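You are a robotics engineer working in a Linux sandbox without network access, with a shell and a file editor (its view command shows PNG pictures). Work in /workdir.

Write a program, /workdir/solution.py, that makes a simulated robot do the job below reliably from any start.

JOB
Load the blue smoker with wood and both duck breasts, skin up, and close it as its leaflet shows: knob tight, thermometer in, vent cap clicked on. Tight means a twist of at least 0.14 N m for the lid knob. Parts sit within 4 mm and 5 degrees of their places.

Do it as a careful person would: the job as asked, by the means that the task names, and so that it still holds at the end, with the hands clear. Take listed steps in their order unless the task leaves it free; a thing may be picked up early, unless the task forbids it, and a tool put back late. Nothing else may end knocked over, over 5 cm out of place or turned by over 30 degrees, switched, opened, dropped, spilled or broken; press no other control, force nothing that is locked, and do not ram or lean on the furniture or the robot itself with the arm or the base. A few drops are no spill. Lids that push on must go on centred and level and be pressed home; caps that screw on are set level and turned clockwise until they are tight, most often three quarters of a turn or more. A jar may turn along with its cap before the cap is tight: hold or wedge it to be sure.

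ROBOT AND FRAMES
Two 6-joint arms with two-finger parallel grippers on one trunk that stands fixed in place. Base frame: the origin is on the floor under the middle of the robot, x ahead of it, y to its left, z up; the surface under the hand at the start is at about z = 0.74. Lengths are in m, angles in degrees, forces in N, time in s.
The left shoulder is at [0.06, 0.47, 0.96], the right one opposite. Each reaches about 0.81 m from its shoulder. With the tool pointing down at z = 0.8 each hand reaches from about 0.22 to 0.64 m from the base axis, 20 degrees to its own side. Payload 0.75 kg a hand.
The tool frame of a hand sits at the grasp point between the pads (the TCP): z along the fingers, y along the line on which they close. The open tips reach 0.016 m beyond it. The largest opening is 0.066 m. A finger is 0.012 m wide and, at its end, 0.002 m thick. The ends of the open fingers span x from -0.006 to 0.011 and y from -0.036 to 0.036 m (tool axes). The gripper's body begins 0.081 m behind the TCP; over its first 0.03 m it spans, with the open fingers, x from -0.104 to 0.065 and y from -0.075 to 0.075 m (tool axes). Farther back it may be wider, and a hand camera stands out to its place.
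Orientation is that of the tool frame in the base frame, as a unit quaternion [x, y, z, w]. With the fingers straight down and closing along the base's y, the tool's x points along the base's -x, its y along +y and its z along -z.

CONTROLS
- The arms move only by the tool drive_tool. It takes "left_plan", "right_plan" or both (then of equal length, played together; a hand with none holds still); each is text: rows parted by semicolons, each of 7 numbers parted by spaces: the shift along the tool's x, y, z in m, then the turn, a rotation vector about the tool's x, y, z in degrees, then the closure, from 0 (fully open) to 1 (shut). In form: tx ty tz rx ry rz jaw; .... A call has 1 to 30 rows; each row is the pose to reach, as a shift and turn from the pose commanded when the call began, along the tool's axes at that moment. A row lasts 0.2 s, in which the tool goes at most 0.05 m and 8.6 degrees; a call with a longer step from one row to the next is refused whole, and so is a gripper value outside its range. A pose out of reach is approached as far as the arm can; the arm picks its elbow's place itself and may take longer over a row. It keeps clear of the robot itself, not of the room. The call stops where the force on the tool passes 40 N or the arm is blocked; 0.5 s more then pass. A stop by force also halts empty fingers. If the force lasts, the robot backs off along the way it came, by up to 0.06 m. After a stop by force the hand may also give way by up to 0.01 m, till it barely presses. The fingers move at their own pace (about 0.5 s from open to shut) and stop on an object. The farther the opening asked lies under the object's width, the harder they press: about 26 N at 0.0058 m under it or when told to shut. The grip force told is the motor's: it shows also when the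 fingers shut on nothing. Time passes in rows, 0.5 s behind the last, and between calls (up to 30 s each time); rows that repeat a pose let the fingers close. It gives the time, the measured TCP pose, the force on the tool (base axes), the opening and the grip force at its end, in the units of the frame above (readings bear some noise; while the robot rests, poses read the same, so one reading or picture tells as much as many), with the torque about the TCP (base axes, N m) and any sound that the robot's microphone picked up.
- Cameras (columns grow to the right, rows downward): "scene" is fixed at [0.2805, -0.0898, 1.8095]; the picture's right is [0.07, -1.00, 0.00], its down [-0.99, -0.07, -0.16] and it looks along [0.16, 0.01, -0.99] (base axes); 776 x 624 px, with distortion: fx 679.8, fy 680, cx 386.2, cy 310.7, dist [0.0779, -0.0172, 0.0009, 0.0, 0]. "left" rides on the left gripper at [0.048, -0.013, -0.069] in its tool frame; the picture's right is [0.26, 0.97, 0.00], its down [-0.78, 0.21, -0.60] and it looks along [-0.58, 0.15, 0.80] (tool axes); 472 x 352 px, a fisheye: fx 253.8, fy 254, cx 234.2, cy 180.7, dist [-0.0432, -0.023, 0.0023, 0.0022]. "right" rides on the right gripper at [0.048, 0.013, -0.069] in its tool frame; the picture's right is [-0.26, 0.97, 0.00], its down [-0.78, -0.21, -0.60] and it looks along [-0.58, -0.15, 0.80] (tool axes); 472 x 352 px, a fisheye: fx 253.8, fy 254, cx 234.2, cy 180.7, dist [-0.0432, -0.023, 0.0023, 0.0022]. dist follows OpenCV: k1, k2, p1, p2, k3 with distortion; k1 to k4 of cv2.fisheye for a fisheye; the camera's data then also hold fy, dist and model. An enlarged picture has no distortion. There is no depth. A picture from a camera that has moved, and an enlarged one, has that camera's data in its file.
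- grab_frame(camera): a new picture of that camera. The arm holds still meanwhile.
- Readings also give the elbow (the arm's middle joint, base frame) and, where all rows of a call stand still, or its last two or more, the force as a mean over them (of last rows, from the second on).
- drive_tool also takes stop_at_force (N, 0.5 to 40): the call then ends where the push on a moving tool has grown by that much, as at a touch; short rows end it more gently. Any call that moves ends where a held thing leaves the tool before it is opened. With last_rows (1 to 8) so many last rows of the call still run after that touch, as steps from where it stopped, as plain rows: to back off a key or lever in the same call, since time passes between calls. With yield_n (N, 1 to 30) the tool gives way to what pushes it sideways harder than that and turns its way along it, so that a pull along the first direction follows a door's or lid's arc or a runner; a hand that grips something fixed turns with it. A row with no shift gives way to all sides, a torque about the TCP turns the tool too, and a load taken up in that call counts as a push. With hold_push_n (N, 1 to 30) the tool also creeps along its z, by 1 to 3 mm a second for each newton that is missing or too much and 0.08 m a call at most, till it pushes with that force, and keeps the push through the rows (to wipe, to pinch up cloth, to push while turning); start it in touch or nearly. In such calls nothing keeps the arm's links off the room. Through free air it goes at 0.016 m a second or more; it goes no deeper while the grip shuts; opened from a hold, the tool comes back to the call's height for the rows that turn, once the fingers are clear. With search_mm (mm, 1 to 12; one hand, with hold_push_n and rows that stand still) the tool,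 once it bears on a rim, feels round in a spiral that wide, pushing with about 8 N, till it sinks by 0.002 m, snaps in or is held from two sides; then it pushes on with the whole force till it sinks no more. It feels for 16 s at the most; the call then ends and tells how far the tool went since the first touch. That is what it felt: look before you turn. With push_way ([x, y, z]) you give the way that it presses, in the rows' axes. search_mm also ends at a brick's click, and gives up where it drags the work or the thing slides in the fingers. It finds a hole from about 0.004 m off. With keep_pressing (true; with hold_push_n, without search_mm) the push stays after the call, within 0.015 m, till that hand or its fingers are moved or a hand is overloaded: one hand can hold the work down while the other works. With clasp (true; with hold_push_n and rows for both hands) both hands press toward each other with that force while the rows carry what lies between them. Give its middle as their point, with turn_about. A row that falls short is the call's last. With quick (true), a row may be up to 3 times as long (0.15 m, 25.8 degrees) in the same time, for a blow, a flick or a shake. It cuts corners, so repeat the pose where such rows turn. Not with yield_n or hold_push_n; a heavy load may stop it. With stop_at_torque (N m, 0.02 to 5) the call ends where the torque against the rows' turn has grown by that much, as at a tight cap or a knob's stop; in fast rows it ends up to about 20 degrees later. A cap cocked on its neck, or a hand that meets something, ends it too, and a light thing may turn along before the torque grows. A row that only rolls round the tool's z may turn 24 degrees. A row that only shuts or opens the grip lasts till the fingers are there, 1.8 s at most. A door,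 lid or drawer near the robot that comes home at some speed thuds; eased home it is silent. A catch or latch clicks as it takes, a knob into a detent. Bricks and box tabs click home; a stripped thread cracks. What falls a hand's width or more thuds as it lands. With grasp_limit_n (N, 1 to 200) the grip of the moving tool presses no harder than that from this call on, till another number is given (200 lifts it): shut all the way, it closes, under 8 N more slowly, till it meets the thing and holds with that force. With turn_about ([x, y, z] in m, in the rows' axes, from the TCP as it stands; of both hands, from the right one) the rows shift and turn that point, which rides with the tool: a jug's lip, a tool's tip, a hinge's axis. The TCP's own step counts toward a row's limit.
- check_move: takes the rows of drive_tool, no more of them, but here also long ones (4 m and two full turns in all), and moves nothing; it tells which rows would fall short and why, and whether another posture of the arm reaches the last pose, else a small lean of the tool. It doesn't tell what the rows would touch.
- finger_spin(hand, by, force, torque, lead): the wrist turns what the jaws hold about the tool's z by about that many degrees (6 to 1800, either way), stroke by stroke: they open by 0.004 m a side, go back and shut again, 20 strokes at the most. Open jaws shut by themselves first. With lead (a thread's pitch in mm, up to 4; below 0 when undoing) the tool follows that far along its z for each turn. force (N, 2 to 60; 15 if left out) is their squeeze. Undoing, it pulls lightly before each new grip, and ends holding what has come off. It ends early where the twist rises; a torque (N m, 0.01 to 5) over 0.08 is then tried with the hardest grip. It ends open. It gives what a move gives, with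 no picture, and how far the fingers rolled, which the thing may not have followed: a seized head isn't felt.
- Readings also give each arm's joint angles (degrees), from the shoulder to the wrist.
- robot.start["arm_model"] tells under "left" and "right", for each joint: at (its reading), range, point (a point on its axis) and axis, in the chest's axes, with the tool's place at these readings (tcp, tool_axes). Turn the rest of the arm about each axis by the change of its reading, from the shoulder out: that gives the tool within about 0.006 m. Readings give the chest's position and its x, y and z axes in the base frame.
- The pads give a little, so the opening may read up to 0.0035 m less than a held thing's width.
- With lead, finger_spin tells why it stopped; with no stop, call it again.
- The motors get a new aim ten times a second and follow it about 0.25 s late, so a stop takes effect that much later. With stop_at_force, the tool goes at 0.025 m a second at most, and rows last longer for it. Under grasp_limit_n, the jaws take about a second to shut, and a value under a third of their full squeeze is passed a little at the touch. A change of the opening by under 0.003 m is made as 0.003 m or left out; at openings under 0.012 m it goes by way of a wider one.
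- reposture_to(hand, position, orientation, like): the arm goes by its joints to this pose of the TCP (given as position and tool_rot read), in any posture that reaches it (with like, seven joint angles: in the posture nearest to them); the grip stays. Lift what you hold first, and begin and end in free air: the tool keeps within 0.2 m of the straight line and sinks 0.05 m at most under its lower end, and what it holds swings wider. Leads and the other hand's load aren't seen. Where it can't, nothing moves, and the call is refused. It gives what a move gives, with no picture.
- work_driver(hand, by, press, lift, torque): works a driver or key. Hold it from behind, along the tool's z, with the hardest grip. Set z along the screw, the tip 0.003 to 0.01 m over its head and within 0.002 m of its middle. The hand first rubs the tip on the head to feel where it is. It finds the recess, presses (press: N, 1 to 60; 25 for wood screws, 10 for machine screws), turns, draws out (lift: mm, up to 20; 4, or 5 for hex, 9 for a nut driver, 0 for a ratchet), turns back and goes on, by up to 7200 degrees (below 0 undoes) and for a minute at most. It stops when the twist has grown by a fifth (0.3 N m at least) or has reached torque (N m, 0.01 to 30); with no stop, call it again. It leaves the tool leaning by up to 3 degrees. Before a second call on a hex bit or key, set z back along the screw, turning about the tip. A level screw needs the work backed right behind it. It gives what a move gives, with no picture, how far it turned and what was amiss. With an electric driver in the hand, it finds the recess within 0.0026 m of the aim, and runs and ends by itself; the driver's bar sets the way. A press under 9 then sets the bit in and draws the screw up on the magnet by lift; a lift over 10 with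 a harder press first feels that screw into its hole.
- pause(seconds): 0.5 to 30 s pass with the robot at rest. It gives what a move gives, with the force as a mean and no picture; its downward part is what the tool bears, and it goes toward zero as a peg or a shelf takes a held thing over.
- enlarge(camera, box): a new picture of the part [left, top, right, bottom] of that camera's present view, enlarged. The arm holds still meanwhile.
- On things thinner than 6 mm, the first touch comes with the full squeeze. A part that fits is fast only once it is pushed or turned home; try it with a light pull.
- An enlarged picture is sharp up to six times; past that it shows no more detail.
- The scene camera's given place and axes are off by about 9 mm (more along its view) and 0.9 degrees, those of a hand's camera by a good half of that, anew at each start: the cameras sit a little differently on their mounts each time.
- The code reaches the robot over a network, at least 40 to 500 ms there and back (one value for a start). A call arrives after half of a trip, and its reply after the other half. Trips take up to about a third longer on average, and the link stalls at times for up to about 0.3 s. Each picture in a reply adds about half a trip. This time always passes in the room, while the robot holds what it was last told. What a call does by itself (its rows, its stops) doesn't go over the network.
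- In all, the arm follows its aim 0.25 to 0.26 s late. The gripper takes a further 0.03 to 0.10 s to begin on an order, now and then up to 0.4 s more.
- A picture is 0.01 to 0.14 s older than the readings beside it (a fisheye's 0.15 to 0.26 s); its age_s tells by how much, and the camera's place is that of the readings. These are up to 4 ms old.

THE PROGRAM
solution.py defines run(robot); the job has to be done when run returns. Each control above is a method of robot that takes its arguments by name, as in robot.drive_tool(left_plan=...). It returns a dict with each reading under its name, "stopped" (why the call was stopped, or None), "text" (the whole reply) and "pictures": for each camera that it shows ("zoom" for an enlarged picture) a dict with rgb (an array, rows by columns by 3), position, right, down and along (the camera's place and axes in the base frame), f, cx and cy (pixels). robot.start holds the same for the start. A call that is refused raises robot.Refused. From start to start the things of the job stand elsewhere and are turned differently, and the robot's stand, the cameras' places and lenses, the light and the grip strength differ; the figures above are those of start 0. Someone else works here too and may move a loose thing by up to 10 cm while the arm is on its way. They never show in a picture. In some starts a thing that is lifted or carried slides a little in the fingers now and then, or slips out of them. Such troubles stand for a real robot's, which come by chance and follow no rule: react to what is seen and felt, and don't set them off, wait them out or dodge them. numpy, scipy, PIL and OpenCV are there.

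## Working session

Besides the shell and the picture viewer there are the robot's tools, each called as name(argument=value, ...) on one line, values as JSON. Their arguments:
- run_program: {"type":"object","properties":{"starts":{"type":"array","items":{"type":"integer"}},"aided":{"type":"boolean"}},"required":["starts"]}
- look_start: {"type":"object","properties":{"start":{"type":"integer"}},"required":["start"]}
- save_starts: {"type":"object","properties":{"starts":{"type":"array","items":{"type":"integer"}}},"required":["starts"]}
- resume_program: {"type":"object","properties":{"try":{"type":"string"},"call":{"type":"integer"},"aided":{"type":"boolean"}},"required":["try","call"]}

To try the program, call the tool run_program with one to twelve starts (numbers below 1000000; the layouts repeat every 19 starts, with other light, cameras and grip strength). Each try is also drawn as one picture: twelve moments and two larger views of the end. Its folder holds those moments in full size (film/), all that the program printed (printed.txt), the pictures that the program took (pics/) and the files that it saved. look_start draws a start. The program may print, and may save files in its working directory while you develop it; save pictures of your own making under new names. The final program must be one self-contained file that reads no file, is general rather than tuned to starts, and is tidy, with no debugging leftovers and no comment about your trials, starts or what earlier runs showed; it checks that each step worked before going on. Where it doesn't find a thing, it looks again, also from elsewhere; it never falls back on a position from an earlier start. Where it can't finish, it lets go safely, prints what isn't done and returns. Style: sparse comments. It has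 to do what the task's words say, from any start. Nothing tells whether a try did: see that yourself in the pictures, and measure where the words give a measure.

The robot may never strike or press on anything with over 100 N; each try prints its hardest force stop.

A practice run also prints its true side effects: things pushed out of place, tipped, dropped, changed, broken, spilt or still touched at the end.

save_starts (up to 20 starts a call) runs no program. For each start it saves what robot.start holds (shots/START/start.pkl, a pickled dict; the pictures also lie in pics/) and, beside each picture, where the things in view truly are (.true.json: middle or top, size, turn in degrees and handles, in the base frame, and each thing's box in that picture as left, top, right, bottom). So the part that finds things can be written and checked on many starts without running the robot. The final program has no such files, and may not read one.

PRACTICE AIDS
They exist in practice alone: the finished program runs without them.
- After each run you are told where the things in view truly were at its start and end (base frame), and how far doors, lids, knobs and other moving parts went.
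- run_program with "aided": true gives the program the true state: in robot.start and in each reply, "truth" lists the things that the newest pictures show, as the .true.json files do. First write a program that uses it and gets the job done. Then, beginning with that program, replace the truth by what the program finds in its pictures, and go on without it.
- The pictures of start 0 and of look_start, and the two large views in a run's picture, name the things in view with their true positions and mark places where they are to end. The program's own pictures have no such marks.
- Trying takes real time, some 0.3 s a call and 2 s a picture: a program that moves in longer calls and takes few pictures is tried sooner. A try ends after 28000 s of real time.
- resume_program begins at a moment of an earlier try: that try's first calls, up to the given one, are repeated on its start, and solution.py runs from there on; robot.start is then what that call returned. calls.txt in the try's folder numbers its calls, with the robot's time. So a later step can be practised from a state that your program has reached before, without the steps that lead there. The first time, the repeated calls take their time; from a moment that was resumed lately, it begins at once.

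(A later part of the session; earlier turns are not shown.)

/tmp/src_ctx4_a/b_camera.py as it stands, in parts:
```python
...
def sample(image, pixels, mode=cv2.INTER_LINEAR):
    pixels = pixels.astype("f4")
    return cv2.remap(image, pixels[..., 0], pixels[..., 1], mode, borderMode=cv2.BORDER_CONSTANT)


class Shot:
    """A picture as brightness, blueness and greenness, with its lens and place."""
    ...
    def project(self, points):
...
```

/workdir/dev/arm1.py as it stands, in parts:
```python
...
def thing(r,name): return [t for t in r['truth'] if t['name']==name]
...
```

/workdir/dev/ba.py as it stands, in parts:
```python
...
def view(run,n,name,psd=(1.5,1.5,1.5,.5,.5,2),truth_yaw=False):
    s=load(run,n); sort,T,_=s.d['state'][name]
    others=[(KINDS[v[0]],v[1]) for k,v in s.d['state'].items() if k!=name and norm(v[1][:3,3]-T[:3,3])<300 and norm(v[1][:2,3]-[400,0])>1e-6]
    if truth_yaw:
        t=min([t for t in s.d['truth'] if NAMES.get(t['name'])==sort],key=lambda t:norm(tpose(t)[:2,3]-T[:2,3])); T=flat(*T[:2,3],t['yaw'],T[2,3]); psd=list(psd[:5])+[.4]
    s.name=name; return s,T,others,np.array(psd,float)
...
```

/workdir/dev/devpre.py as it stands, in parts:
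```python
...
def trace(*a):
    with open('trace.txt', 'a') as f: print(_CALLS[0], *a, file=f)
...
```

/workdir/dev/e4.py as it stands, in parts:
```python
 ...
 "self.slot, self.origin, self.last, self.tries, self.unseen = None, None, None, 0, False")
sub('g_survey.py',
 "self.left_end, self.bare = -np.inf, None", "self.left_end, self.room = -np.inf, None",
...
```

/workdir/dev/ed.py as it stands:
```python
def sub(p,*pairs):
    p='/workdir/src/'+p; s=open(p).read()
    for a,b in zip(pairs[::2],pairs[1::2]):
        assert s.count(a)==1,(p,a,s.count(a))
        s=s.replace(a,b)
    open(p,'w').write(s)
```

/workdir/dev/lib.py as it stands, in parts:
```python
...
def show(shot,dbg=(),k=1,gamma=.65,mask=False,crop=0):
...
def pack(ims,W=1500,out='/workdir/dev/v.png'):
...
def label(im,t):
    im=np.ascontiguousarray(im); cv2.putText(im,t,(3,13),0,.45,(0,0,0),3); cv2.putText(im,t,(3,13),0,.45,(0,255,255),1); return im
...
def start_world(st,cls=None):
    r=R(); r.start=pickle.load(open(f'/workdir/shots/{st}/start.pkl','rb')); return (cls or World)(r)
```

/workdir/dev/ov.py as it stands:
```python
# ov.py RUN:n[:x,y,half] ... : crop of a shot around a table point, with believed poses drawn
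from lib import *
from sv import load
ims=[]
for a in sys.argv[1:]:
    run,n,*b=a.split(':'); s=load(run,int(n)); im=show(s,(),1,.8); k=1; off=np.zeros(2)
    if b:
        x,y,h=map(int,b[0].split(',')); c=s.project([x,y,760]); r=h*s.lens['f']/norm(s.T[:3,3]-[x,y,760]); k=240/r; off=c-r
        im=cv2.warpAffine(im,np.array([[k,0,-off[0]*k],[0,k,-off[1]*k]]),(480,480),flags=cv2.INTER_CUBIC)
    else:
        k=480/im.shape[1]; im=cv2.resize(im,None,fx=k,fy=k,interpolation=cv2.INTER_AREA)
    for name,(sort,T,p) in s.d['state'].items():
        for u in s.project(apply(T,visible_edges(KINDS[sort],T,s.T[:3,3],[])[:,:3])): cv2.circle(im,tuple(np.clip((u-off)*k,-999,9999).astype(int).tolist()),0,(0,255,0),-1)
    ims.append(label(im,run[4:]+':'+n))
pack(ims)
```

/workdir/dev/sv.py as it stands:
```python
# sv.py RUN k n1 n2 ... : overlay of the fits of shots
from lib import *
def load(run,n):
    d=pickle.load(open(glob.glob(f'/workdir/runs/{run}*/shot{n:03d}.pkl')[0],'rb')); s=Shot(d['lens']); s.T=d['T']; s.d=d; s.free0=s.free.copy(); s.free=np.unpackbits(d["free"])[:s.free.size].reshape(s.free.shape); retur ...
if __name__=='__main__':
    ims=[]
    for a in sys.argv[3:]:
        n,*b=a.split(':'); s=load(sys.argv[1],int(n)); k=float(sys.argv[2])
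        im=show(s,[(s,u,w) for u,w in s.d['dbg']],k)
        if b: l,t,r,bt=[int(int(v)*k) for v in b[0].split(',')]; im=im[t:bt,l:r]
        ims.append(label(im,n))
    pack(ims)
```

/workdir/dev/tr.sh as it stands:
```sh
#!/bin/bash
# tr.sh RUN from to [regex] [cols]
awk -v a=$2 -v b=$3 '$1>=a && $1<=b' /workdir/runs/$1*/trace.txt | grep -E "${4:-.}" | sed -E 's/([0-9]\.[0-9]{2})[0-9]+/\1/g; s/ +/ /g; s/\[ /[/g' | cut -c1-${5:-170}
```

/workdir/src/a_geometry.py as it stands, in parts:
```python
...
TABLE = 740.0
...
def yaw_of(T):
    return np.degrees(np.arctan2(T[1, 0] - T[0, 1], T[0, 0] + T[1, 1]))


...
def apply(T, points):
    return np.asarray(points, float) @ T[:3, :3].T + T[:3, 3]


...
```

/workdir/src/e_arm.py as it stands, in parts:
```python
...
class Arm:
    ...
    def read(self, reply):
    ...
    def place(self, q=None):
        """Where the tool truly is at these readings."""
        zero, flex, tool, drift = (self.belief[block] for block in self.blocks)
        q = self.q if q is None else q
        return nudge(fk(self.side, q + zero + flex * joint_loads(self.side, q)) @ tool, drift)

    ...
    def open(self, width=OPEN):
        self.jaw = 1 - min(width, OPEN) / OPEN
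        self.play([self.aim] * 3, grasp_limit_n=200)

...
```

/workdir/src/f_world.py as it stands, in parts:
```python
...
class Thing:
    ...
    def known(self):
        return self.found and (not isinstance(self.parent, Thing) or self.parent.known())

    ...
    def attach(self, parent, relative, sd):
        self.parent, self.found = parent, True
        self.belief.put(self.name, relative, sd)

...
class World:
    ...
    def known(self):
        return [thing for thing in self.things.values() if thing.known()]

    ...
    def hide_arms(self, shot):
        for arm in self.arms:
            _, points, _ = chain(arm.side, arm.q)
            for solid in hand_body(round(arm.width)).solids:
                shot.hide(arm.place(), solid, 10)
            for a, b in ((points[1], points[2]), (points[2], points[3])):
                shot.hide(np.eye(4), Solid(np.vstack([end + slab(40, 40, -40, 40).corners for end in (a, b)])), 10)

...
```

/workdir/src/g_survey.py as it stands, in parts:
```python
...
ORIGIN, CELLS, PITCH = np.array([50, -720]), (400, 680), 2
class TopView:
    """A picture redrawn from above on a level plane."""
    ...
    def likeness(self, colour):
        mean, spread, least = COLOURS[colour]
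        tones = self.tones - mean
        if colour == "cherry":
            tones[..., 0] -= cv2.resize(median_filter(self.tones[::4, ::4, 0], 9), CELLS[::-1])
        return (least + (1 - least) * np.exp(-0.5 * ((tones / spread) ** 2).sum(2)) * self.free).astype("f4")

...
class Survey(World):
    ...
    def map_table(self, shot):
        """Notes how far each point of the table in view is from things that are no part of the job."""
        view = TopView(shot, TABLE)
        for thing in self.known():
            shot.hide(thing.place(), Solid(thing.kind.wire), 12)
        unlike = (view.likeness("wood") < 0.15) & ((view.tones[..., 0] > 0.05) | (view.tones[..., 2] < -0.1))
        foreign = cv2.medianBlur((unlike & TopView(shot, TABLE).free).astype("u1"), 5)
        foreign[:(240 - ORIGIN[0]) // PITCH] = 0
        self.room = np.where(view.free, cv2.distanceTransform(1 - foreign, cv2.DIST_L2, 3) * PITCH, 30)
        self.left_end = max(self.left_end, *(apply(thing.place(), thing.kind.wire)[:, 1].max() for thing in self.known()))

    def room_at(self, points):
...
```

```bash
cd /workdir; cat > dev/st.py <<'EOF'
# st.py RUNPREFIX.. : last in-hand audit before release, and true final offsets
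import sys,re,glob,numpy as np
np.set_printoptions(precision=1,suppress=True,linewidth=200)
rows={}
for pre in sys.argv[1:]:
  for d in sorted(glob.glob(f'/workdir/runs/{pre}*')):
    L=open(d+'/trace.txt').read().split('\n'); last=None; hand=None; insp=None
    for l in L:
        m=re.match(r'\d+ GRASP (\w+)( \d)? (left|right) \((-?\d+)',l)
        if m: hand=m.group(3)[0]+m.group(4); name=m.group(1)+(m.group(2) or ''); seq=[]
        m=re.match(r'\d+ +AUDIT (\w+)( \d)? vs (pan|lid) err \[(.*?)\] yaw (\S+) .*true rel \[(.*?)\] yaw (\S+)',l)
        if m and hand and m.group(1)+(m.group(2) or '')==name:
            e=np.array(m.group(4).split(),float); t=np.array(m.group(6).split(),float)
            if insp:
                if len(seq)>1: rows.setdefault((m.group(1),int(round(t[1]/45))),[]).append((d[-11:],hand,seq[-2],seq[-1],e,t))
                hand=None
            else: seq.append(e)
        insp=' INSPECT ' in l
for k,v in sorted(rows.items()):
    A=np.array([np.r_[r[2][:2],r[3][:2],r[4][:2],r[5][:2]] for r in v]); print(k,len(v),'held/after/inspect err, true: mean',A.mean(0),'sd',A.std(0))
    if k[0]=='duck':
        for r in v: print('    ',r[0],r[1],r[2][:2],r[3][:2],r[4][:2],r[5][:2])
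EOF
python3 dev/st.py 031 032 033; cd dev; python3 ov.py 033_start29:130:400,-330,130 033_start29:133
```

```text
('block', -1) 12 held/after/inspect err, true: mean [  1.   -0.5   1.2  -0.4   0.4  -0.4  -0.5 -57.1] sd [0.5 1.2 0.9 0.8 0.4 0.6 1.4 0.5]
('block', 0) 14 held/after/inspect err, true: mean [-0.2 -0.6 -0.3 -0.4  0.1 -0.6 -0.4  0.7] sd [1.2 0.9 1.2 0.6 0.7 1.  1.  1.2]
('block', 1) 17 held/after/inspect err, true: mean [ 0.8  0.6  0.6  0.1  0.2 -0.5  0.9 55.4] sd [1.2 1.3 1.  1.3 0.5 0.9 1.3 1.4]
('cap', -2) 6 held/after/inspect err, true: mean [  0.9  -0.9   0.5  -0.1   0.   -0.   -0.1 -70. ] sd [0.3 0.5 0.4 0.6 0.6 0.6 0.4 0. ]
('duck', -1) 12 held/after/inspect err, true: mean [  0.9  -0.7   0.3  -1.   -0.2  -0.1  -1.1 -47.4] sd [1.8 0.3 1.3 1.  0.7 0.8 0.5 1.6]
     031_start22 l0 [ 1.4 -1. ] [ 1.  -0.5] [ 0.7 -0.4] [ -1. -48.]
     031_start31 l0 [1.9 0. ] [1.4 0.6] [0.5 1.2] [ -0.9 -49. ]
     031_start36 l0 [ 0.3 -0.5] [-0.6 -0.5] [-0.4 -0.1] [ -0.8 -46. ]
     032_start21 l0 [-1. -1.] [-1.1 -2.4] [ 0.4 -0.2] [ -2. -46.]
     032_start33 l0 [ 1.5 -0.7] [ 0.7 -0.5] [-0.2  0.5] [ -1. -48.]
     033_start20 l0 [ 1.6 -0.3] [ 2.1 -1.6] [ 0.5 -0.3] [ -0.7 -48. ]
     033_start25 l0 [ 2.3 -0.6] [0.2 0.2] [-0.6  0.9] [ -1.1 -49. ]
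     033_start25 l0 [ 1.5 -0.6] [-0.4 -0.2] [-1.   0.6] [ -1.2 -47. ]
     033_start29 l0 [ 2.6 -1.1] [ 2.3 -1.6] [-0.8 -1.5] [ -0.1 -49. ]
     033_start29 l0 [-0.1 -0.7] [-0.7 -1.9] [-1.8 -1.6] [ -1.2 -46. ]
     033_start37 l0 [-4.  -1.2] [-2.  -2.6] [-0.1 -0.5] [ -2. -44.]
     033_start37 r180 [ 2.5 -0.5] [ 1.1 -0.5] [-0.1 -0. ] [ -1. -49.]
('duck', 1) 9 held/after/inspect err, true: mean [ 0.1 -0.6 -0.3 -1.1 -0.2 -0.2 -0.7 46.6] sd [0.8 0.7 0.7 0.9 0.5 0.9 0.9 0.8]
     031_start22 l0 [ 1.3 -0.2] [ 0.6 -0.9] [0.4 0.5] [-2. 46.]
     031_start31 l0 [ 1.1 -0.3] [ 0.6 -0.7] [0.3 0. ] [-0.2 45. ]
     031_start36 r0 [-0.8 -1.2] [-0.7 -1.1] [-0.3 -0.8] [-0.2 47. ]
     032_start21 l0 [-0.6 -1.4] [-0.6 -2.2] [ 0.2 -0.2] [-1. 47.]
     032_start33 l0 [ 0.7 -1.1] [ 0.3 -2.8] [ 0.3 -1.1] [-2. 46.]
     033_start20 l0 [ 0.5 -0.9] [ 0.4 -1. ] [-0.  -0.1] [-0.4 46. ]
     033_start25 l0 [-0.5  1. ] [-1.3  0.2] [-1.   1.6] [ 1.2 48. ]
     033_start29 l0 [-0.6 -0.2] [-0.9 -0.2] [-1.2 -0.2] [-0.8 47. ]
     033_start37 r0 [-0.  -0.9] [-0.9 -1.5] [-0.2 -1.6] [-1. 47.]
('grid', 0) 12 held/after/inspect err, true: mean [ 0.1  0.   1.1  0.1  0.5  0.2 -0.8 -0.1] sd [1.5 0.9 1.5 0.8 0.8 0.8 1.  0.9]
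('guard', 0) 12 held/after/inspect err, true: mean [-0.1  0.2  0.5  0.1  0.1 -0.1  0.3  0.2] sd [0.7 0.8 1.2 0.7 0.5 0.7 0.9 0.7]
('knob', 0) 9 held/after/inspect err, true: mean [ 1.2  0.1  0.9  0.1  0.2  0.  -0.1 -0.1] sd [1.1 0.7 1.1 0.4 0.4 0.3 0.3 0.3]
('thermometer', 2) 7 held/after/inspect err, true: mean [-0.2 -0.7  0.5  0.1  0.7  0.2 -0.1 83.2] sd [0.9 0.4 0.7 0.7 0.9 0.7 0.5 0.6]
```

View /workdir/dev/v.png

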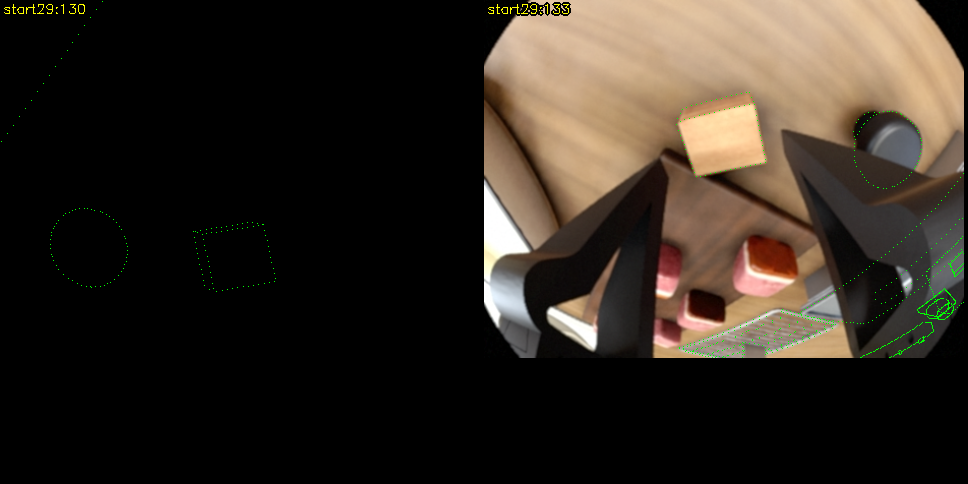

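```bash
cd /workdir/dev; cat > t15.py <<'EOF'
# clutter map of first surveys
from lib import *
from sv import load
ims=[]
for run in sys.argv[1:]:
    s=load(run,1); st=int(run.split('start')[1]); j=start_world(st,Job)
    for a,(q,w,T) in zip(j.arms,s.d['arms']): a.q=q
    for n,(sort,T,p) in s.d['state'].items(): j.things[n].attach(None,T,[1]*6)
    sh=Shot(s.lens); sh.T=s.T; j.hide_arms(sh); v=TopView(sh,TABLE)
    x,y=np.indices(CELLS)*PITCH+ORIGIN[:,None,None]; px=sh.project(np.dstack([x,y,np.full(CELLS,TABLE)])); im=sample(np.ascontiguousarray(show(sh,(),1,.8)),px)
    j.map_table(sh)
    im[j.room==0]=im[j.room==0]//2+np.array([127,0,127],'u1'); im[abs(j.room-50)<1.2]=(0,255,0); im[abs(j.room-15)<1.2]=(0,255,255)
    ims.append(label(im[40:300,60:600][::-1,::-1],run))
pack(ims,1120)
EOF
python3 t15.py 033_start29 033_start20 033_start25 033_start37 031_start22 031_start26 031_start31 031_start36
```

```text
(no output)
```

View /workdir/dev/v.png

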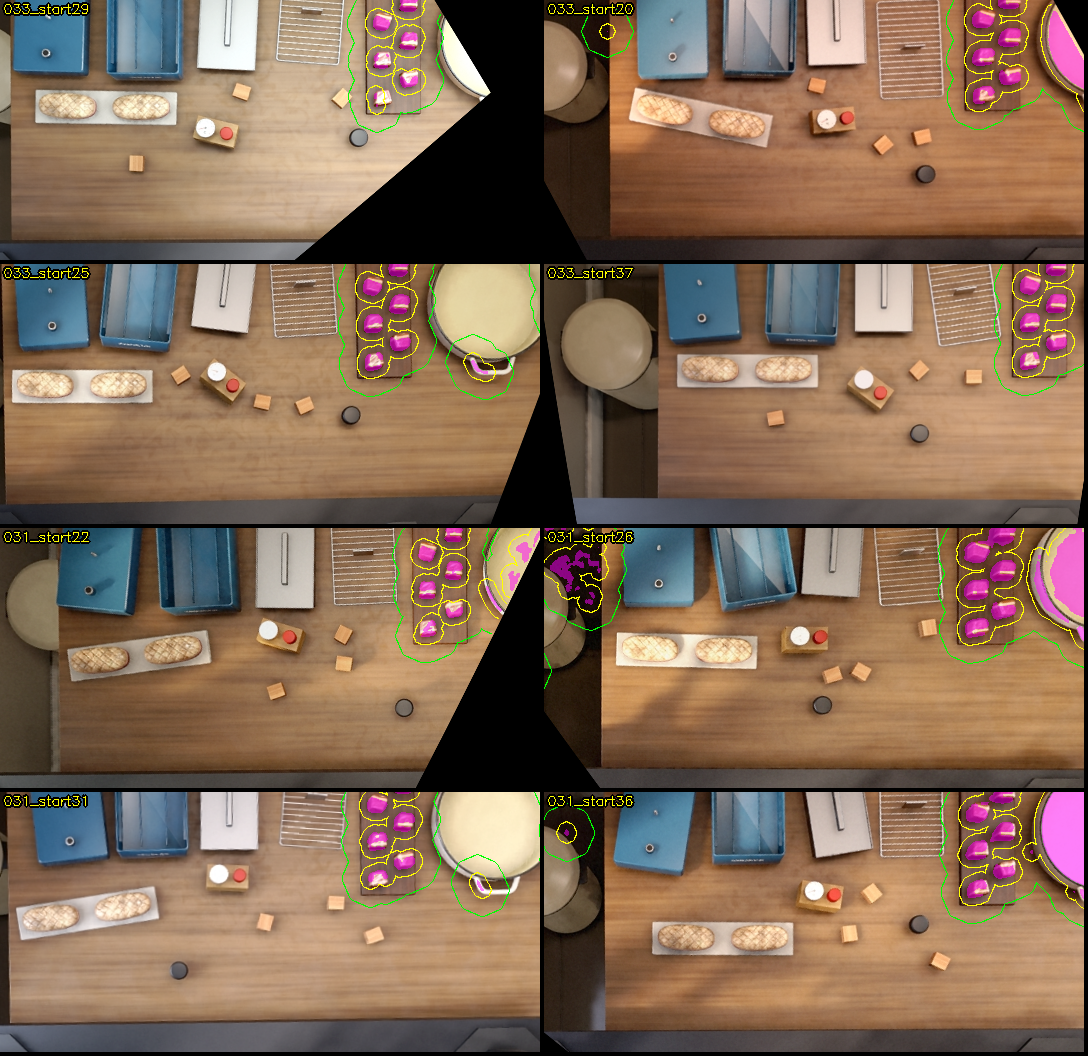

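```bash
cd /workdir/dev; cat > /tmp/e2.py <<'EOF'
from ed import sub
sub('g_survey.py',
'''        unlike = (view.likeness("wood") < 0.15) & ((view.tones[..., 0] > 0.05) | (view.tones[..., 2] < -0.1))
        foreign = cv2.medianBlur((unlike & TopView(shot, TABLE).free).astype("u1"), 5)
        foreign[:(240 - ORIGIN[0]) // PITCH] = 0
        self.room = np.where(view.free, cv2.distanceTransform(1 - foreign, cv2.DIST_L2, 3) * PITCH, 30)
        self.left_end = max(self.left_end, *(apply(thing.place(), thing.kind.wire)[:, 1].max() for thing in self.known()))
''','''            self.left_end = max(self.left_end, apply(thing.place(), thing.kind.wire)[:, 1].max())
        x, y = np.indices(CELLS) * PITCH + ORIGIN[:, None, None]
        unknown = (cv2.erode(TopView(shot, TABLE).free.astype("u1"), np.ones((5, 5))) > 0) & (x > 240) & (x < 640)
        sharp = norm(np.dstack(np.gradient(view.tones, axis=(0, 1))), axis=2) > 0.04
        odd = (view.likeness("wood") < 0.15) & ((view.tones[..., 0] > 0.05) | (view.tones[..., 2] < -0.1))
        odd = (odd | sharp) & unknown & (y < self.left_end - 35)
        _, clusters = cv2.connectedComponents(cv2.dilate(odd.astype("u1"), np.ones((13, 13))))
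        bare = np.ones(CELLS, "u1")
        for k in np.nonzero(np.bincount(clusters[odd]) > 25)[0]:
            cv2.fillConvexPoly(bare, cv2.convexHull(np.argwhere(odd & (clusters == k))[:, ::-1].astype("i4")), 0)
        self.room = np.where(view.free, cv2.distanceTransform(bare, cv2.DIST_L2, 3) * PITCH, 30)
''')
EOF
PYTHONPATH=. python3 /tmp/e2.py; python3 t15.py 033_start29 033_start20 033_start25 033_start37 031_start22 031_start26 031_start31 031_start36 032_start21 032_start33
```

```text
(no output)
```

View /workdir/dev/v.png

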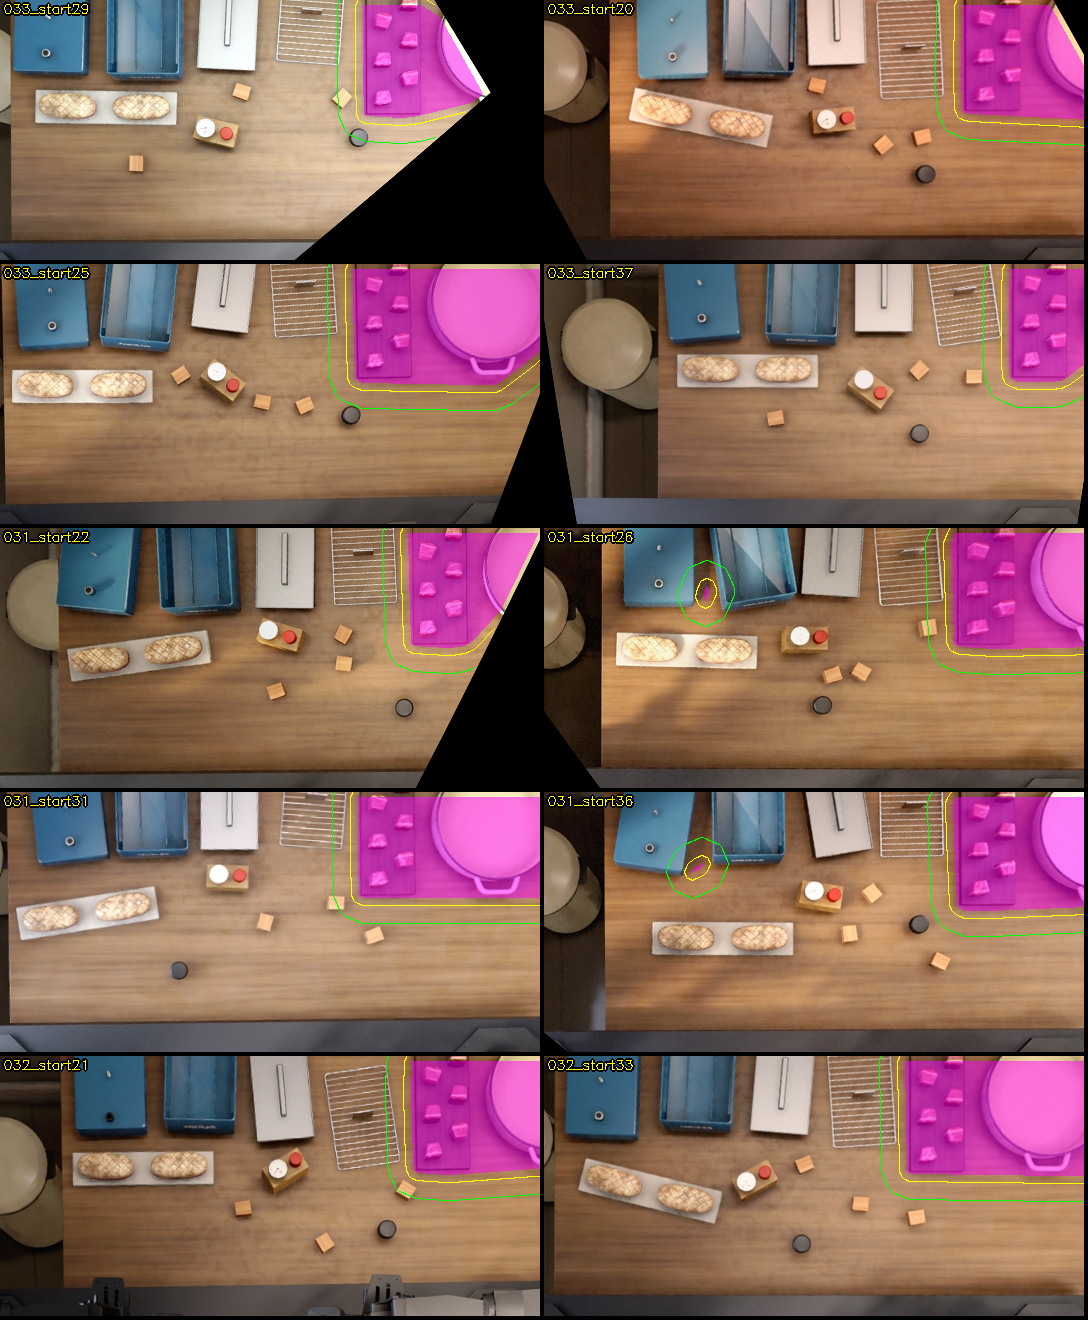

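```bash
cd /workdir; dev/tr.sh 033_start29 413 416 "miss" ; dev/tr.sh 033_start29 444 452 "miss|play"; python3 - <<'EOF'
import glob,re,numpy as np
out=[]
for d in sorted(glob.glob('/workdir/runs/03[0-3]*')):
    L=open(d+'/trace.txt').read().split('\n')
    for i,l in enumerate(L):
        m=re.match(r'\d+ +grasp miss \[(.*?)\]',l)
        if m:
            v=np.array(m.group(1).split(),float)
            if v[2]<-1.6: out.append((d[-11:],l.split()[0],v[2],[x for x in L[:i] if 'GRASP' in x][-1][:40]))
for o in out: print(o)
EOF
echo; dev/tr.sh 033_start20 255 325 "GRASP|AUDIT block 1|REST|INSPECT|!!!|grasp miss|fit block 1" 150
```

```text
413 miss [-0.2 -0.5 0.6 -0.1 0. -0.2] q [-0. -0.1 0. -0.1 0.1 0.3] way [1 0 0 0 1 0]
414 miss [1.9 -0.1 6.9 0.2 -0.5 -0.3] q [-0.1 -1.1 0. -0.1 0.5 0.3] way [1 0 0 0 1 1]
415 miss [2. 0.2 6.7 0.1 -0.5 -0.4] q [-0. -1.1 0. -0.2 0.5 0.5] way [0 0 0 0 1 1]
444 play right 6 dev [-0.2 0.1 0.2 0.2 0. -0.4] F [-0.3 -0.9 5.5] w 45.9 {} 
444 miss [-0.7 -0.5 -1. 0. -0. -0. ] q [-0. 0.1 0.2 0. -0.3 -0. ] way [0 0 0 1 1 0]
445 play right 5 dev [-0.1 -0.2 0.2 -0.2 0.4 0.3] F [-3.8 -2. 11.3] w 45.9 {} 
445 miss [0.1 0.3 1.7 -0. -0.1 -0.1] q [0.1 -0.3 0. -0.2 0.2 0.4] way [0 0 0 0 1 1]
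446 play right 3 dev [0.2 -0.4 0.2 -0.1 0.4 0.3] F [-5. -0.9 13.8] w 45.6 {} 
446 miss [0.5 0.5 1.8 0.1 -0.2 -0.1] q [0.1 -0.3 0. -0.1 0.1 0.2] way [1 0 0 0 1 1]
447 play right 2 dev [0.2 -0.6 0.2 -0.2 0.4 0.4] F [-8.9 -3.5 15.7] w 45.6 {} 
447 miss [0.6 0.5 1.7 0.1 -0.2 -0.1] q [0.1 -0.3 -0. -0.1 0.1 0.2] way [1 0 0 0 1 1]
448 play right 2 dev [0.2 -0.7 0.2 -0.2 0.4 0.4] F [-10.4 -3.1 18.8] w 45.6 {} 
448 miss [0.6 0.5 1.7 0.1 -0.2 -0.1] q [0.1 -0.3 -0. -0.1 0.1 0.2] way [1 0 0 0 1 1]
449 grasp miss [0.5 0.6 1.7 0. -0.4 -0.2]
450 play right 5 dev [0.2 -0.3 0.1 -0.1 0.3 0.3] F [-8.2 -2.8 12. ] w 29.2 {'grasp_limit_n': 200} 
451 play right 8 dev [0.1 2.4 0.4 -0.1 0. -0.1] F [-2.9 -1.2 -9.6] w 29.2 {} 
451 miss [-0.8 -1.6 -2.4 -0.3 0.5 -0.2] q [-0.1 0.4 -0.1 -0.3 0.2 0.3] way [1 1 1 1 0 0]
('030_start40', '153', np.float64(-1.8), '139 GRASP pan right (180, 25, 3, 7) [584')
('031_start26', '155', np.float64(-2.0), '145 GRASP guard right (90, 35, 0, 10) [6')
('031_start26', '231', np.float64(-2.8), '215 GRASP pan right (180, 25, 3, 7) [584')
('031_start26', '659', np.float64(-4.6), '643 GRASP grid right (0, -10, 3, 10) [ 6')
('031_start31', '177', np.float64(-2.2), '163 GRASP pan right (180, 25, -3, 7) [58')
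('031_start31', '399', np.float64(-3.2), '383 GRASP grid right (180, 30, -3, 10) [')
('032_start20', '179', np.float64(-1.9), '169 GRASP pan right (89, 35, 8) [591.2 -')
('032_start20', '225', np.float64(-1.7), '212 GRASP pan right (0, 5, 7) [341.2 -62')
('032_start21', '102', np.float64(-2.3), '89 GRASP block 3 right (87, 0, 8) [343.1')
('032_start21', '169', np.float64(-1.7), '155 GRASP pan left (92, 45, 8) [600.   7')
('032_start21', '395', np.float64(-2.2), '383 GRASP guard right (90, 5, 10) [ 333.')
('032_start21', '645', np.float64(-2.1), '630 GRASP duck 1 left (0, 0, 8) [430.1 1')
('032_start28', '278', np.float64(-2.5), '262 GRASP pan right (180, 25, 7) [565.3 ')
('032_start33', '145', np.float64(-1.8), '129 GRASP stand left (0, 5, 8) [300.8 10')
('032_start33', '535', np.float64(-2.1), '520 GRASP pan left (91, 35, 8) [602.  16')
('033_start29', '952', np.float64(-2.4), '939 GRASP stand left (0, 15, 8) [259.7 1')

255 fit block 1 ok 0.63 32 [-0.3 0.1 0.6 -0.2 0.3 -0. ] sd [0.6 0.5 1.1 1.3 1. 0.9]
255 AUDIT block 1 vs pan err [0.1 2.7 0.2] yaw 3.3 tilt est 0.5 true 2 true rel [5. 55.9 11.5] yaw -3.0
258 REST block 1.04
262 fit block 1 ok 0.7 36 [-0.1 0.1 -0. -0.2 0.3 0.1] sd [0.6 0.4 1.1 1.3 1.1 0.9]
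262 AUDIT block 1 vs pan err [0.5 1.9 -0.1] yaw 3.1 tilt est 0.6 true 1 true rel [4. 55.9 4.5] yaw -3.0
266 fit block 1 ok 0.8 59 [2. -0.9 0.5 0. 0. -2. ] sd [2.1 2.1 1.4 0.7 0.7 2.2]
266 AUDIT block 1 vs pan err [1.5 2.1 -0.1] yaw 1.3 tilt est 0.1 true 0 true rel [3. 57. 3.5] yaw -3.0
271 fit block 1 ok 0.81 59 [-1. -1.4 3.9 -0.2 0.1 -0.2] sd [2.2 2.9 9.4 0.7 0.7 1.9]
271 INSPECT block 1 0.81 [2.9 57.1 3.4] 3.1 2.3
271 AUDIT block 1 vs pan err [0.1 -0.3 -0.2] yaw 0.7 tilt est 0.1 true 0 true rel [3. 57. 3.5] yaw -3.0
271 GRASP block 1 right (87, 0, 8) [352.9 -60.8 743.5]
276 fit block 1 ok 0.79 58 [0.3 -0.3 0.5 0.1 -0.1 -0.4] sd [0.8 0.7 1.4 0.7 0.7 1.1]
278 fit block 1 ok 0.77 57 [0.2 0. -0.3 0.1 0.1 -0.1] sd [0.8 0.7 1.2 0.7 0.7 1. ]
285 fit block 1 ok 0.74 54 [0.5 0.1 -0.2 0. 0.1 0.3] sd [0.7 0.6 1.1 0.7 0.7 0.9]
285 AUDIT block 1 vs world err [2.2 -2.9 -0.1] yaw 0.1 tilt est 0.1 true 0 
285 grasp miss [-0.7 0.7 3.2 -0.3 0.2 -0.2]
287 fit block 1 ok 0.9 46 [1.5 -0. 0.4 -0.2 0.6 0.7] sd [1.3 1. 1.5 1.7 2.2 1.6]
289 fit block 1 ok 0.86 44 [-0.1 -0.1 0.3 0.1 0.1 0.2] sd [0.7 0.6 1.2 1.4 1.2 1.1]
289 AUDIT block 1 vs pan err [3.1 2.3 -0.2] yaw 2.1 tilt est 0.6 true 1 true rel [3.8 52.9 6.5] yaw -2.0
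293 fit block 1 ok 0.76 56 [-0.5 -0. 0.4 0. -0.1 -0.1] sd [2.1 2. 1.4 0.7 0.7 2.1]
293 AUDIT block 1 vs pan err [1.6 1.2 -0.3] yaw 1.0 tilt est 0.1 true 0 true rel [2.9 53.9 3.5] yaw -1.0
299 fit block 1 ok 0.74 54 [-1.8 -2.8 3.8 -0.1 0.2 -0.2] sd [2.2 2.9 9.4 0.7 0.7 1.9]
299 INSPECT block 1 0.74 [3.7 54. 3.3] 4.2 0.2
299 AUDIT block 1 vs pan err [0.1 -1.1 -0.2] yaw 0.8 tilt est 0.0 true 0 true rel [2.9 53.9 3.5] yaw -1.0
299 GRASP block 1 right (87, 0, 8) [352.1 -57.4 743.5]
304 fit block 1 ok 0.82 60 [0.2 -0.2 0.5 0.1 -0.1 -0.1] sd [0.8 0.7 1.4 0.7 0.7 1.1]
306 fit block 1 ok 0.79 58 [0.1 -0.2 -0.2 0.1 0.1 -0.2] sd [0.8 0.7 1.2 0.7 0.7 1. ]
312 fit block 1 ok 0.77 55 [0.2 -0.1 -0.4 0. 0. 0.4] sd [0.7 0.6 1. 0.7 0.7 0.9]
312 AUDIT block 1 vs world err [2.2 -2.6 -0.4] yaw 0.5 tilt est 0.0 true 0 
312 grasp miss [1. -0.5 -0.5 -0.3 0.3 -0.2]
313 !!! the fingers closed to 34 mm on the block
318 fit block 1 BAD 0.48 35 [-0.3 0.1 1. 0.1 -0.1 -0. ] sd [0.8 2.1 9.4 0.7 0.7 0.8]
319 fit block 1 BAD 0.42 30 [-0.2 0.4 2.3 0. 0. 0.3] sd [0.8 2.1 9.4 0.7 0.7 0.8]
320 fit block 1 ok 0.92 67 [-2.1 -0.2 4.2 -0.2 0.2 4.3] sd [3.9 4.3 9.4 0.6 0.6 9.8]
320 fit block 1 ok 0.47 33 [-3.7 1.1 1.1 -0.2 0. 3.9] sd [3.9 4.3 9.4 0.6 0.6 9.8]
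320 fit block 1 ok 0.92 67 [-2.1 -0.1 4.3 -0.2 0.2 4.2] sd [3.9 4.3 9.4 0.6 0.6 9.8]
320 fit block 1 ok 0.46 32 [-3.6 1. 0.8 -0.2 0. 3.9] sd [3.9 4.3 9.4 0.6 0.6 9.8]
321 fit block 1 ok 0.63 46 [-1.2 2. -0.2 -3.1 -1.2 1.7] sd [3.8 4.3 9.3 2.1 2.1 9.8]
321 fit block 1 ok 0.65 47 [-1. 0.1 -3. 0.4 -0.9 1.7] sd [3.8 4.3 9.3 2.1 2.1 9.8]
322 fit block 1 ok 0.66 48 [-0.9 -0.4 -3.1 0.1 -0.9 1.8] sd [3.8 4.3 9.3 2.1 2.1 9.8]
322 fit block 1 ok 0.63 45 [-1.2 0.9 4.8 3. -1.1 1.8] sd [3.8 4.3 9.3 2.1 2.1 9.8]
322 AUDIT block 1 vs world err [2.2 -2.1 -0.4] yaw 0.3 tilt est 0.0 true 0 
323 GRASP block 1 right (-93, 0, 8) [352.4 -60.5 743.1]
```

```bash
cd /workdir; dev/tr.sh 033_start25 777 942 "GRASP|AUDIT stand|!!!|FIND|fit stand|look|SURVEY" 170 | head -70
```

```text
777 GRASP stand left (0, 35, 8) [280.9 166.7 739.5]
780 look left #245 at [280.7 174.3 914.6] q [-40.5 -2.4 130.5 -45.3 34.8 85.2]
780 fit stand ok 0.98 39 [0.9 -0.2 0.6 0. 0.1 -0. ] sd [0.7 0.8 1. 0.3 0.3 0.3]
782 look left #246 at [281.2 175. 830.5] q [-40.5 11. 135. -68.8 25. 113.5]
782 fit stand ok 0.62 51 [0.6 0.3 0.7 0.1 0.1 -0. ] sd [0.8 1. 0.7 0.3 0.3 0.5]
782 fit stand ok 0.62 50 [0.8 0.3 1.4 -0.2 0.1 0.2] sd [4.6 4.6 2.1 0.6 0.6 4.1]
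784 look left #247 at [282.3 174.3 796.3] q [-40.5 17.8 135.4 -83.6 23.1 129.8]
784 fit stand ok 0.66 70 [0.4 0.6 0.9 0.2 0.1 -0.1] sd [0.8 1. 0.6 0.3 0.3 0.6]
784 fit stand ok 0.83 85 [0.8 0.5 2. -0.7 -0. 0.4] sd [4.6 4.6 2.1 0.6 0.6 4.1]
790 look left #248 at [282.1 173.9 775.5] q [-40.3 22.1 135.9 -96. 23.5 142.1]
790 fit stand ok 0.72 69 [0.1 0.1 1.1 0.1 -0. -0.1] sd [0.9 1. 0.6 0.3 0.4 0.5]
790 AUDIT stand vs world err [-2.5 4.2 -0.3] yaw 1.6 tilt est 0.2 true 0 
793 look left #249 at [280.2 176.5 794. ] q [-40.4 18.2 136. -86.8 23.4 132.3]
793 fit stand ok 0.85 75 [0.1 -1. 1. -0.8 -0.4 -0.3] sd [1. 1.3 1.3 2.1 1.5 1.5]
800 look left #250 at [492.9 42.5 796.2] q [-35.4 56.8 55.7 -36.8 58.6 88.7]
800 fit stand ok 0.86 75 [-0. -0. -0.2 0.5 -0.1 0. ] sd [0.4 0.6 0.5 0.6 0.6 0.5]
800 AUDIT stand vs world err [-1. 3.9 0.9] yaw 1.0 tilt est 0.7 true 1 
809 look left #251 at [496.1 42.3 826.8] q [-35.2 53.9 55.3 -35.8 60.5 87.1]
809 fit stand ok 0.88 84 [-0.8 -0.8 0.8 -0.2 0. -0.1] sd [2.4 2.4 1.2 0.4 0.4 2. ]
809 AUDIT stand vs world err [-1.1 3.6 0.1] yaw 0.0 tilt est 0.0 true 0 
812 SURVEY #252
813 fit stand BAD 0.82 95 [-0.7 1. 0.5 -0. -0. -0.1] sd [1.8 1.2 5.1 0.3 0.3 0.5]
814 GRASP stand left (1, 25, 0) [492.9 34.6 740.1]
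817 look left #255 at [463.7 46.5 915.9] q [-39.3 45.2 51.3 -23.6 74.5 72.2]
817 fit stand ok 0.76 56 [-0.8 0.5 -0.5 0. 0. 0. ] sd [1.2 1.4 1.2 0.4 0.4 0.5]
819 look left #256 at [462.7 50. 838.5] q [-39.2 49.1 59. -25. 64.3 77. ]
819 fit stand ok 0.87 100 [-0.3 -0.3 0.2 -0.1 -0. 0. ] sd [0.8 1. 1. 0.4 0.4 0.6]
821 look left #257 at [462.3 47.6 804.8] q [-39.3 52.3 59.6 -25.9 60.8 79.1]
821 fit stand ok 0.85 81 [0.1 0. 0.2 -0. 0. 0. ] sd [0.7 0.8 0.8 0.4 0.4 0.6]
825 look left #258 at [430.3 48. 858.1] q [-41.5 42.1 68.3 -25.3 61. 76. ]
825 fit stand BAD 0.32 25 [-11.4 4. -0.7 -0. -0. -0.1] sd [3.1 3.2 1.1 0.4 0.4 5. ]
825 fit stand ok 0.43 30 [-9.5 11. -0.9 0.1 0.1 -0.2] sd [5.5 5.6 2.3 0.6 0.6 6.4]
828 SURVEY #259
829 fit stand BAD 0.33 32 [-2. 0.5 -0.2 0. -0. 0. ] sd [2.5 2.2 5.1 0.3 0.3 0.8]
830 fit stand BAD 0.31 30 [-1.6 2.6 0.1 -0. 0. 0.2] sd [2.5 2.2 5.1 0.3 0.3 0.8]
830 FIND stand area [(0.38, array([438., 44.]), 0), (0.27, array([464., 50.]), 0)]
831 fit stand BAD 0.31 25 [-2.7 -1.6 0.8 0. -0. -10.7] sd [5.2 5. 5.1 0.3 0.3 5.1]
832 fit stand BAD 0.11 7 [2. -1.8 -0.5 0. 0. -3.4] sd [5.2 5. 5.1 0.3 0.3 5.1]
832 FIND stand area [(0.38, array([438., 44.]), 0), (0.27, array([464., 50.]), 0), (0.27, array([208., -492.]), 0), (0.24, array([244., -506.]), 0)]
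833 fit stand BAD 0.18 12 [-3.1 0.1 -0. 0. -0. -8.6] sd [5.2 5. 5.1 0.3 0.3 5.1]
834 fit stand BAD 0.14 14 [11.5 -5.3 -0.3 0. 0. -0.4] sd [5.2 5. 5.1 0.3 0.3 5.1]
835 fit stand BAD 0.26 20 [-0.9 -3.2 -0.1 0. -0. 0.5] sd [5. 5.6 5.2 0.3 0.3 5.1]
839 look right #268 at [300.2 0.5 981.1] q [59.9 41.2 42.7 6.9 100.5 63. ]
839 FIND stand area [(0.31, array([456., 34.]), 0)]
839 fit stand BAD 0.2 11 [-1.8 1.7 -0. -0. -0. -1.3] sd [5.1 5. 1.5 0.3 0.3 5.1]
839 FIND stand area [(0.31, array([456., 34.]), 0), (0.17, array([190., -366.]), 0), (0.17, array([190., -318.]), 0), (0.15, array([338., -546.]), 0)]
839 fit stand BAD 0.19 9 [-1.8 1.8 -0. -0. -0. -1.2] sd [5.1 5. 1.5 0.3 0.3 5.1]
839 fit stand BAD 0.24 27 [1. 0.7 -0.2 1.1 5.5 2.7] sd [5. 5.6 4.5 7. 7. 5.1]
839 fit stand BAD 0.24 27 [1. 0.7 -0.2 1.1 5.5 2.7] sd [5. 5.6 4.5 7. 7. 5.1]
839 fit stand BAD 0.21 24 [-1.7 -1.4 1.5 3. -2.1 3.9] sd [5. 5.4 4.4 7. 7. 5.1]
839 fit stand BAD 0.21 24 [-1.7 -1.4 1.5 3. -2.1 3.9] sd [5. 5.4 4.4 7. 7. 5.1]
843 look left #269 at [470.2 200.1 980.8] q [-32.3 33.7 56.4 -3.5 95.1 -30.9]
843 FIND stand area [(0.31, array([440., 54.]), 0), (0.22, array([458., 32.]), 0)]
843 fit stand BAD 0.14 9 [-3.4 -0.4 -0.1 0. -0. -0.7] sd [5. 5.1 1.6 0.3 0.3 5.1]
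843 fit stand BAD 0.16 14 [3.3 -2.2 0.1 0. 0. -1.5] sd [5. 5.1 1.6 0.3 0.3 5.1]
843 FIND stand area [(0.31, array([440., 54.]), 0), (0.22, array([458., 32.]), 0)]
843 fit stand BAD 0.13 9 [-3.1 -0.5 -0.1 0. -0. -0.3] sd [5. 5.1 1.6 0.3 0.3 5.1]
843 fit stand BAD 0.16 15 [3.3 -2.4 0. 0. 0. -0.6] sd [5. 5.1 1.6 0.3 0.3 5.1]
847 look left #270 at [301. 198.6 981.7] q [-45.8 6. 98.5 -5.2 79. -42.9]
847 FIND stand area []
847 FIND stand area [(0.15, array([190., 292.]), 0), (0.15, array([190., 206.]), 0)]
847 fit stand BAD 0.23 12 [1. -1.9 -0.9 4.1 6.8 3.7] sd [5. 5. 4.3 7. 7. 5.1]
847 fit stand BAD 0.23 12 [1. -1.9 -0.9 4.1 6.8 3.7] sd [5. 5. 4.3 7. 7. 5.1]
847 fit stand BAD 0.18 7 [-1.7 1. 0.3 -0.6 1. -0.7] sd [5. 5. 4.3 7. 7. 5.1]
847 fit stand BAD 0.18 7 [-1.7 1. 0.3 -0.6 1. -0.7] sd [5. 5. 4.3 7. 7. 5.1]
851 look right #271 at [469.6 -199.1 980.9] q [31.2 33. 57.3 4.3 96.9 33.5]
851 FIND stand area [(0.38, array([448., 52.]), 0)]
851 fit stand BAD 0.31 32 [2.4 -0.5 0.1 0. 0. 4. ] sd [5. 5.2 2.1 0.4 0.4 5.1]
851 FIND stand area [(0.38, array([448., 52.]), 0), (0.18, array([388., -560.]), 0), (0.15, array([308., -548.]), 0), (0.15, array([270., -516.]), 0)]
851 fit stand BAD 0.31 32 [2.2 -0.8 0.1 0. 0. 4. ] sd [5. 5.2 2.1 0.4 0.4 5.1]
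```

```bash
cd /workdir/dev; python3 ov.py 033_start25:257 033_start25:258 033_start25:260 033_start25:261; python3 - <<'EOF'
from lib import *
from sv import load
for n in (257,258,259):
    s=load('033_start25',n); print(n,[ (t['centre'],t['yaw'],t['tilt']) for t in s.d['truth'] if 'stand' in t['name']], s.d['state']['stand'][1][:3,3], yaw_of(s.d['state']['stand'][1]))
EOF
./tr.sh 033_start25 821 826 "play|miss"
```

```text
257 [([0.494, 0.031, 0.76], -106.0, 0)] [492.24  34.78 740.05] -105.91648804399615
258 [([0.494, 0.031, 0.76], -106.0, 0)] [451.38  44.2  740.01] -106.22569982336594
259 [] [451.32  44.1  740.01] -106.22714723331939
822 play left 8 dev [-0.2 0.2 0.3 0.6 -0.2 -0.2] F [1.9 -2.8 4.7] w 0.0 {} 
822 miss [0.1 0.2 -0.4 0.1 -0.4 -0.1] q [-0.1 -0.1 0.3 0.3 -0.4 0. ] way [0 0 0 1 1 0]
823 play left 16 dev [0.1 2.8 0.3 0.4 -0.3 -0.2] F [16. -12. -7.4] w 0.0 {} 
823 miss [1.1 -0.3 0.9 -0.2 -0.3 0.2] q [0. -0.2 0.2 -0.1 -0.4 0. ] way [1 1 0 1 1 0]
824 play left 15 dev [0. 3.1 0.5 0.2 -0.2 0.1] F [2. -0.6 -8.1] w 0.0 {} 
824 miss [0.6 -0.2 -1.9 0.3 -0.1 -0.1] q [-0.1 0.3 -0.3 0.4 0.1 -0.1] way [1 1 1 0 0 1]
826 play left 6 dev [-0. 3. 0.7 0.1 -0.1 0.3] F [1.2 -1.2 -8.2] w 0.0 {} 
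826 miss [-0.7 -0.1 0.2 0.1 -0.1 -0.2] q [-0.1 -0.1 0. 0.1 0.1 0.1] way [1 1 1 0 0 1]
```

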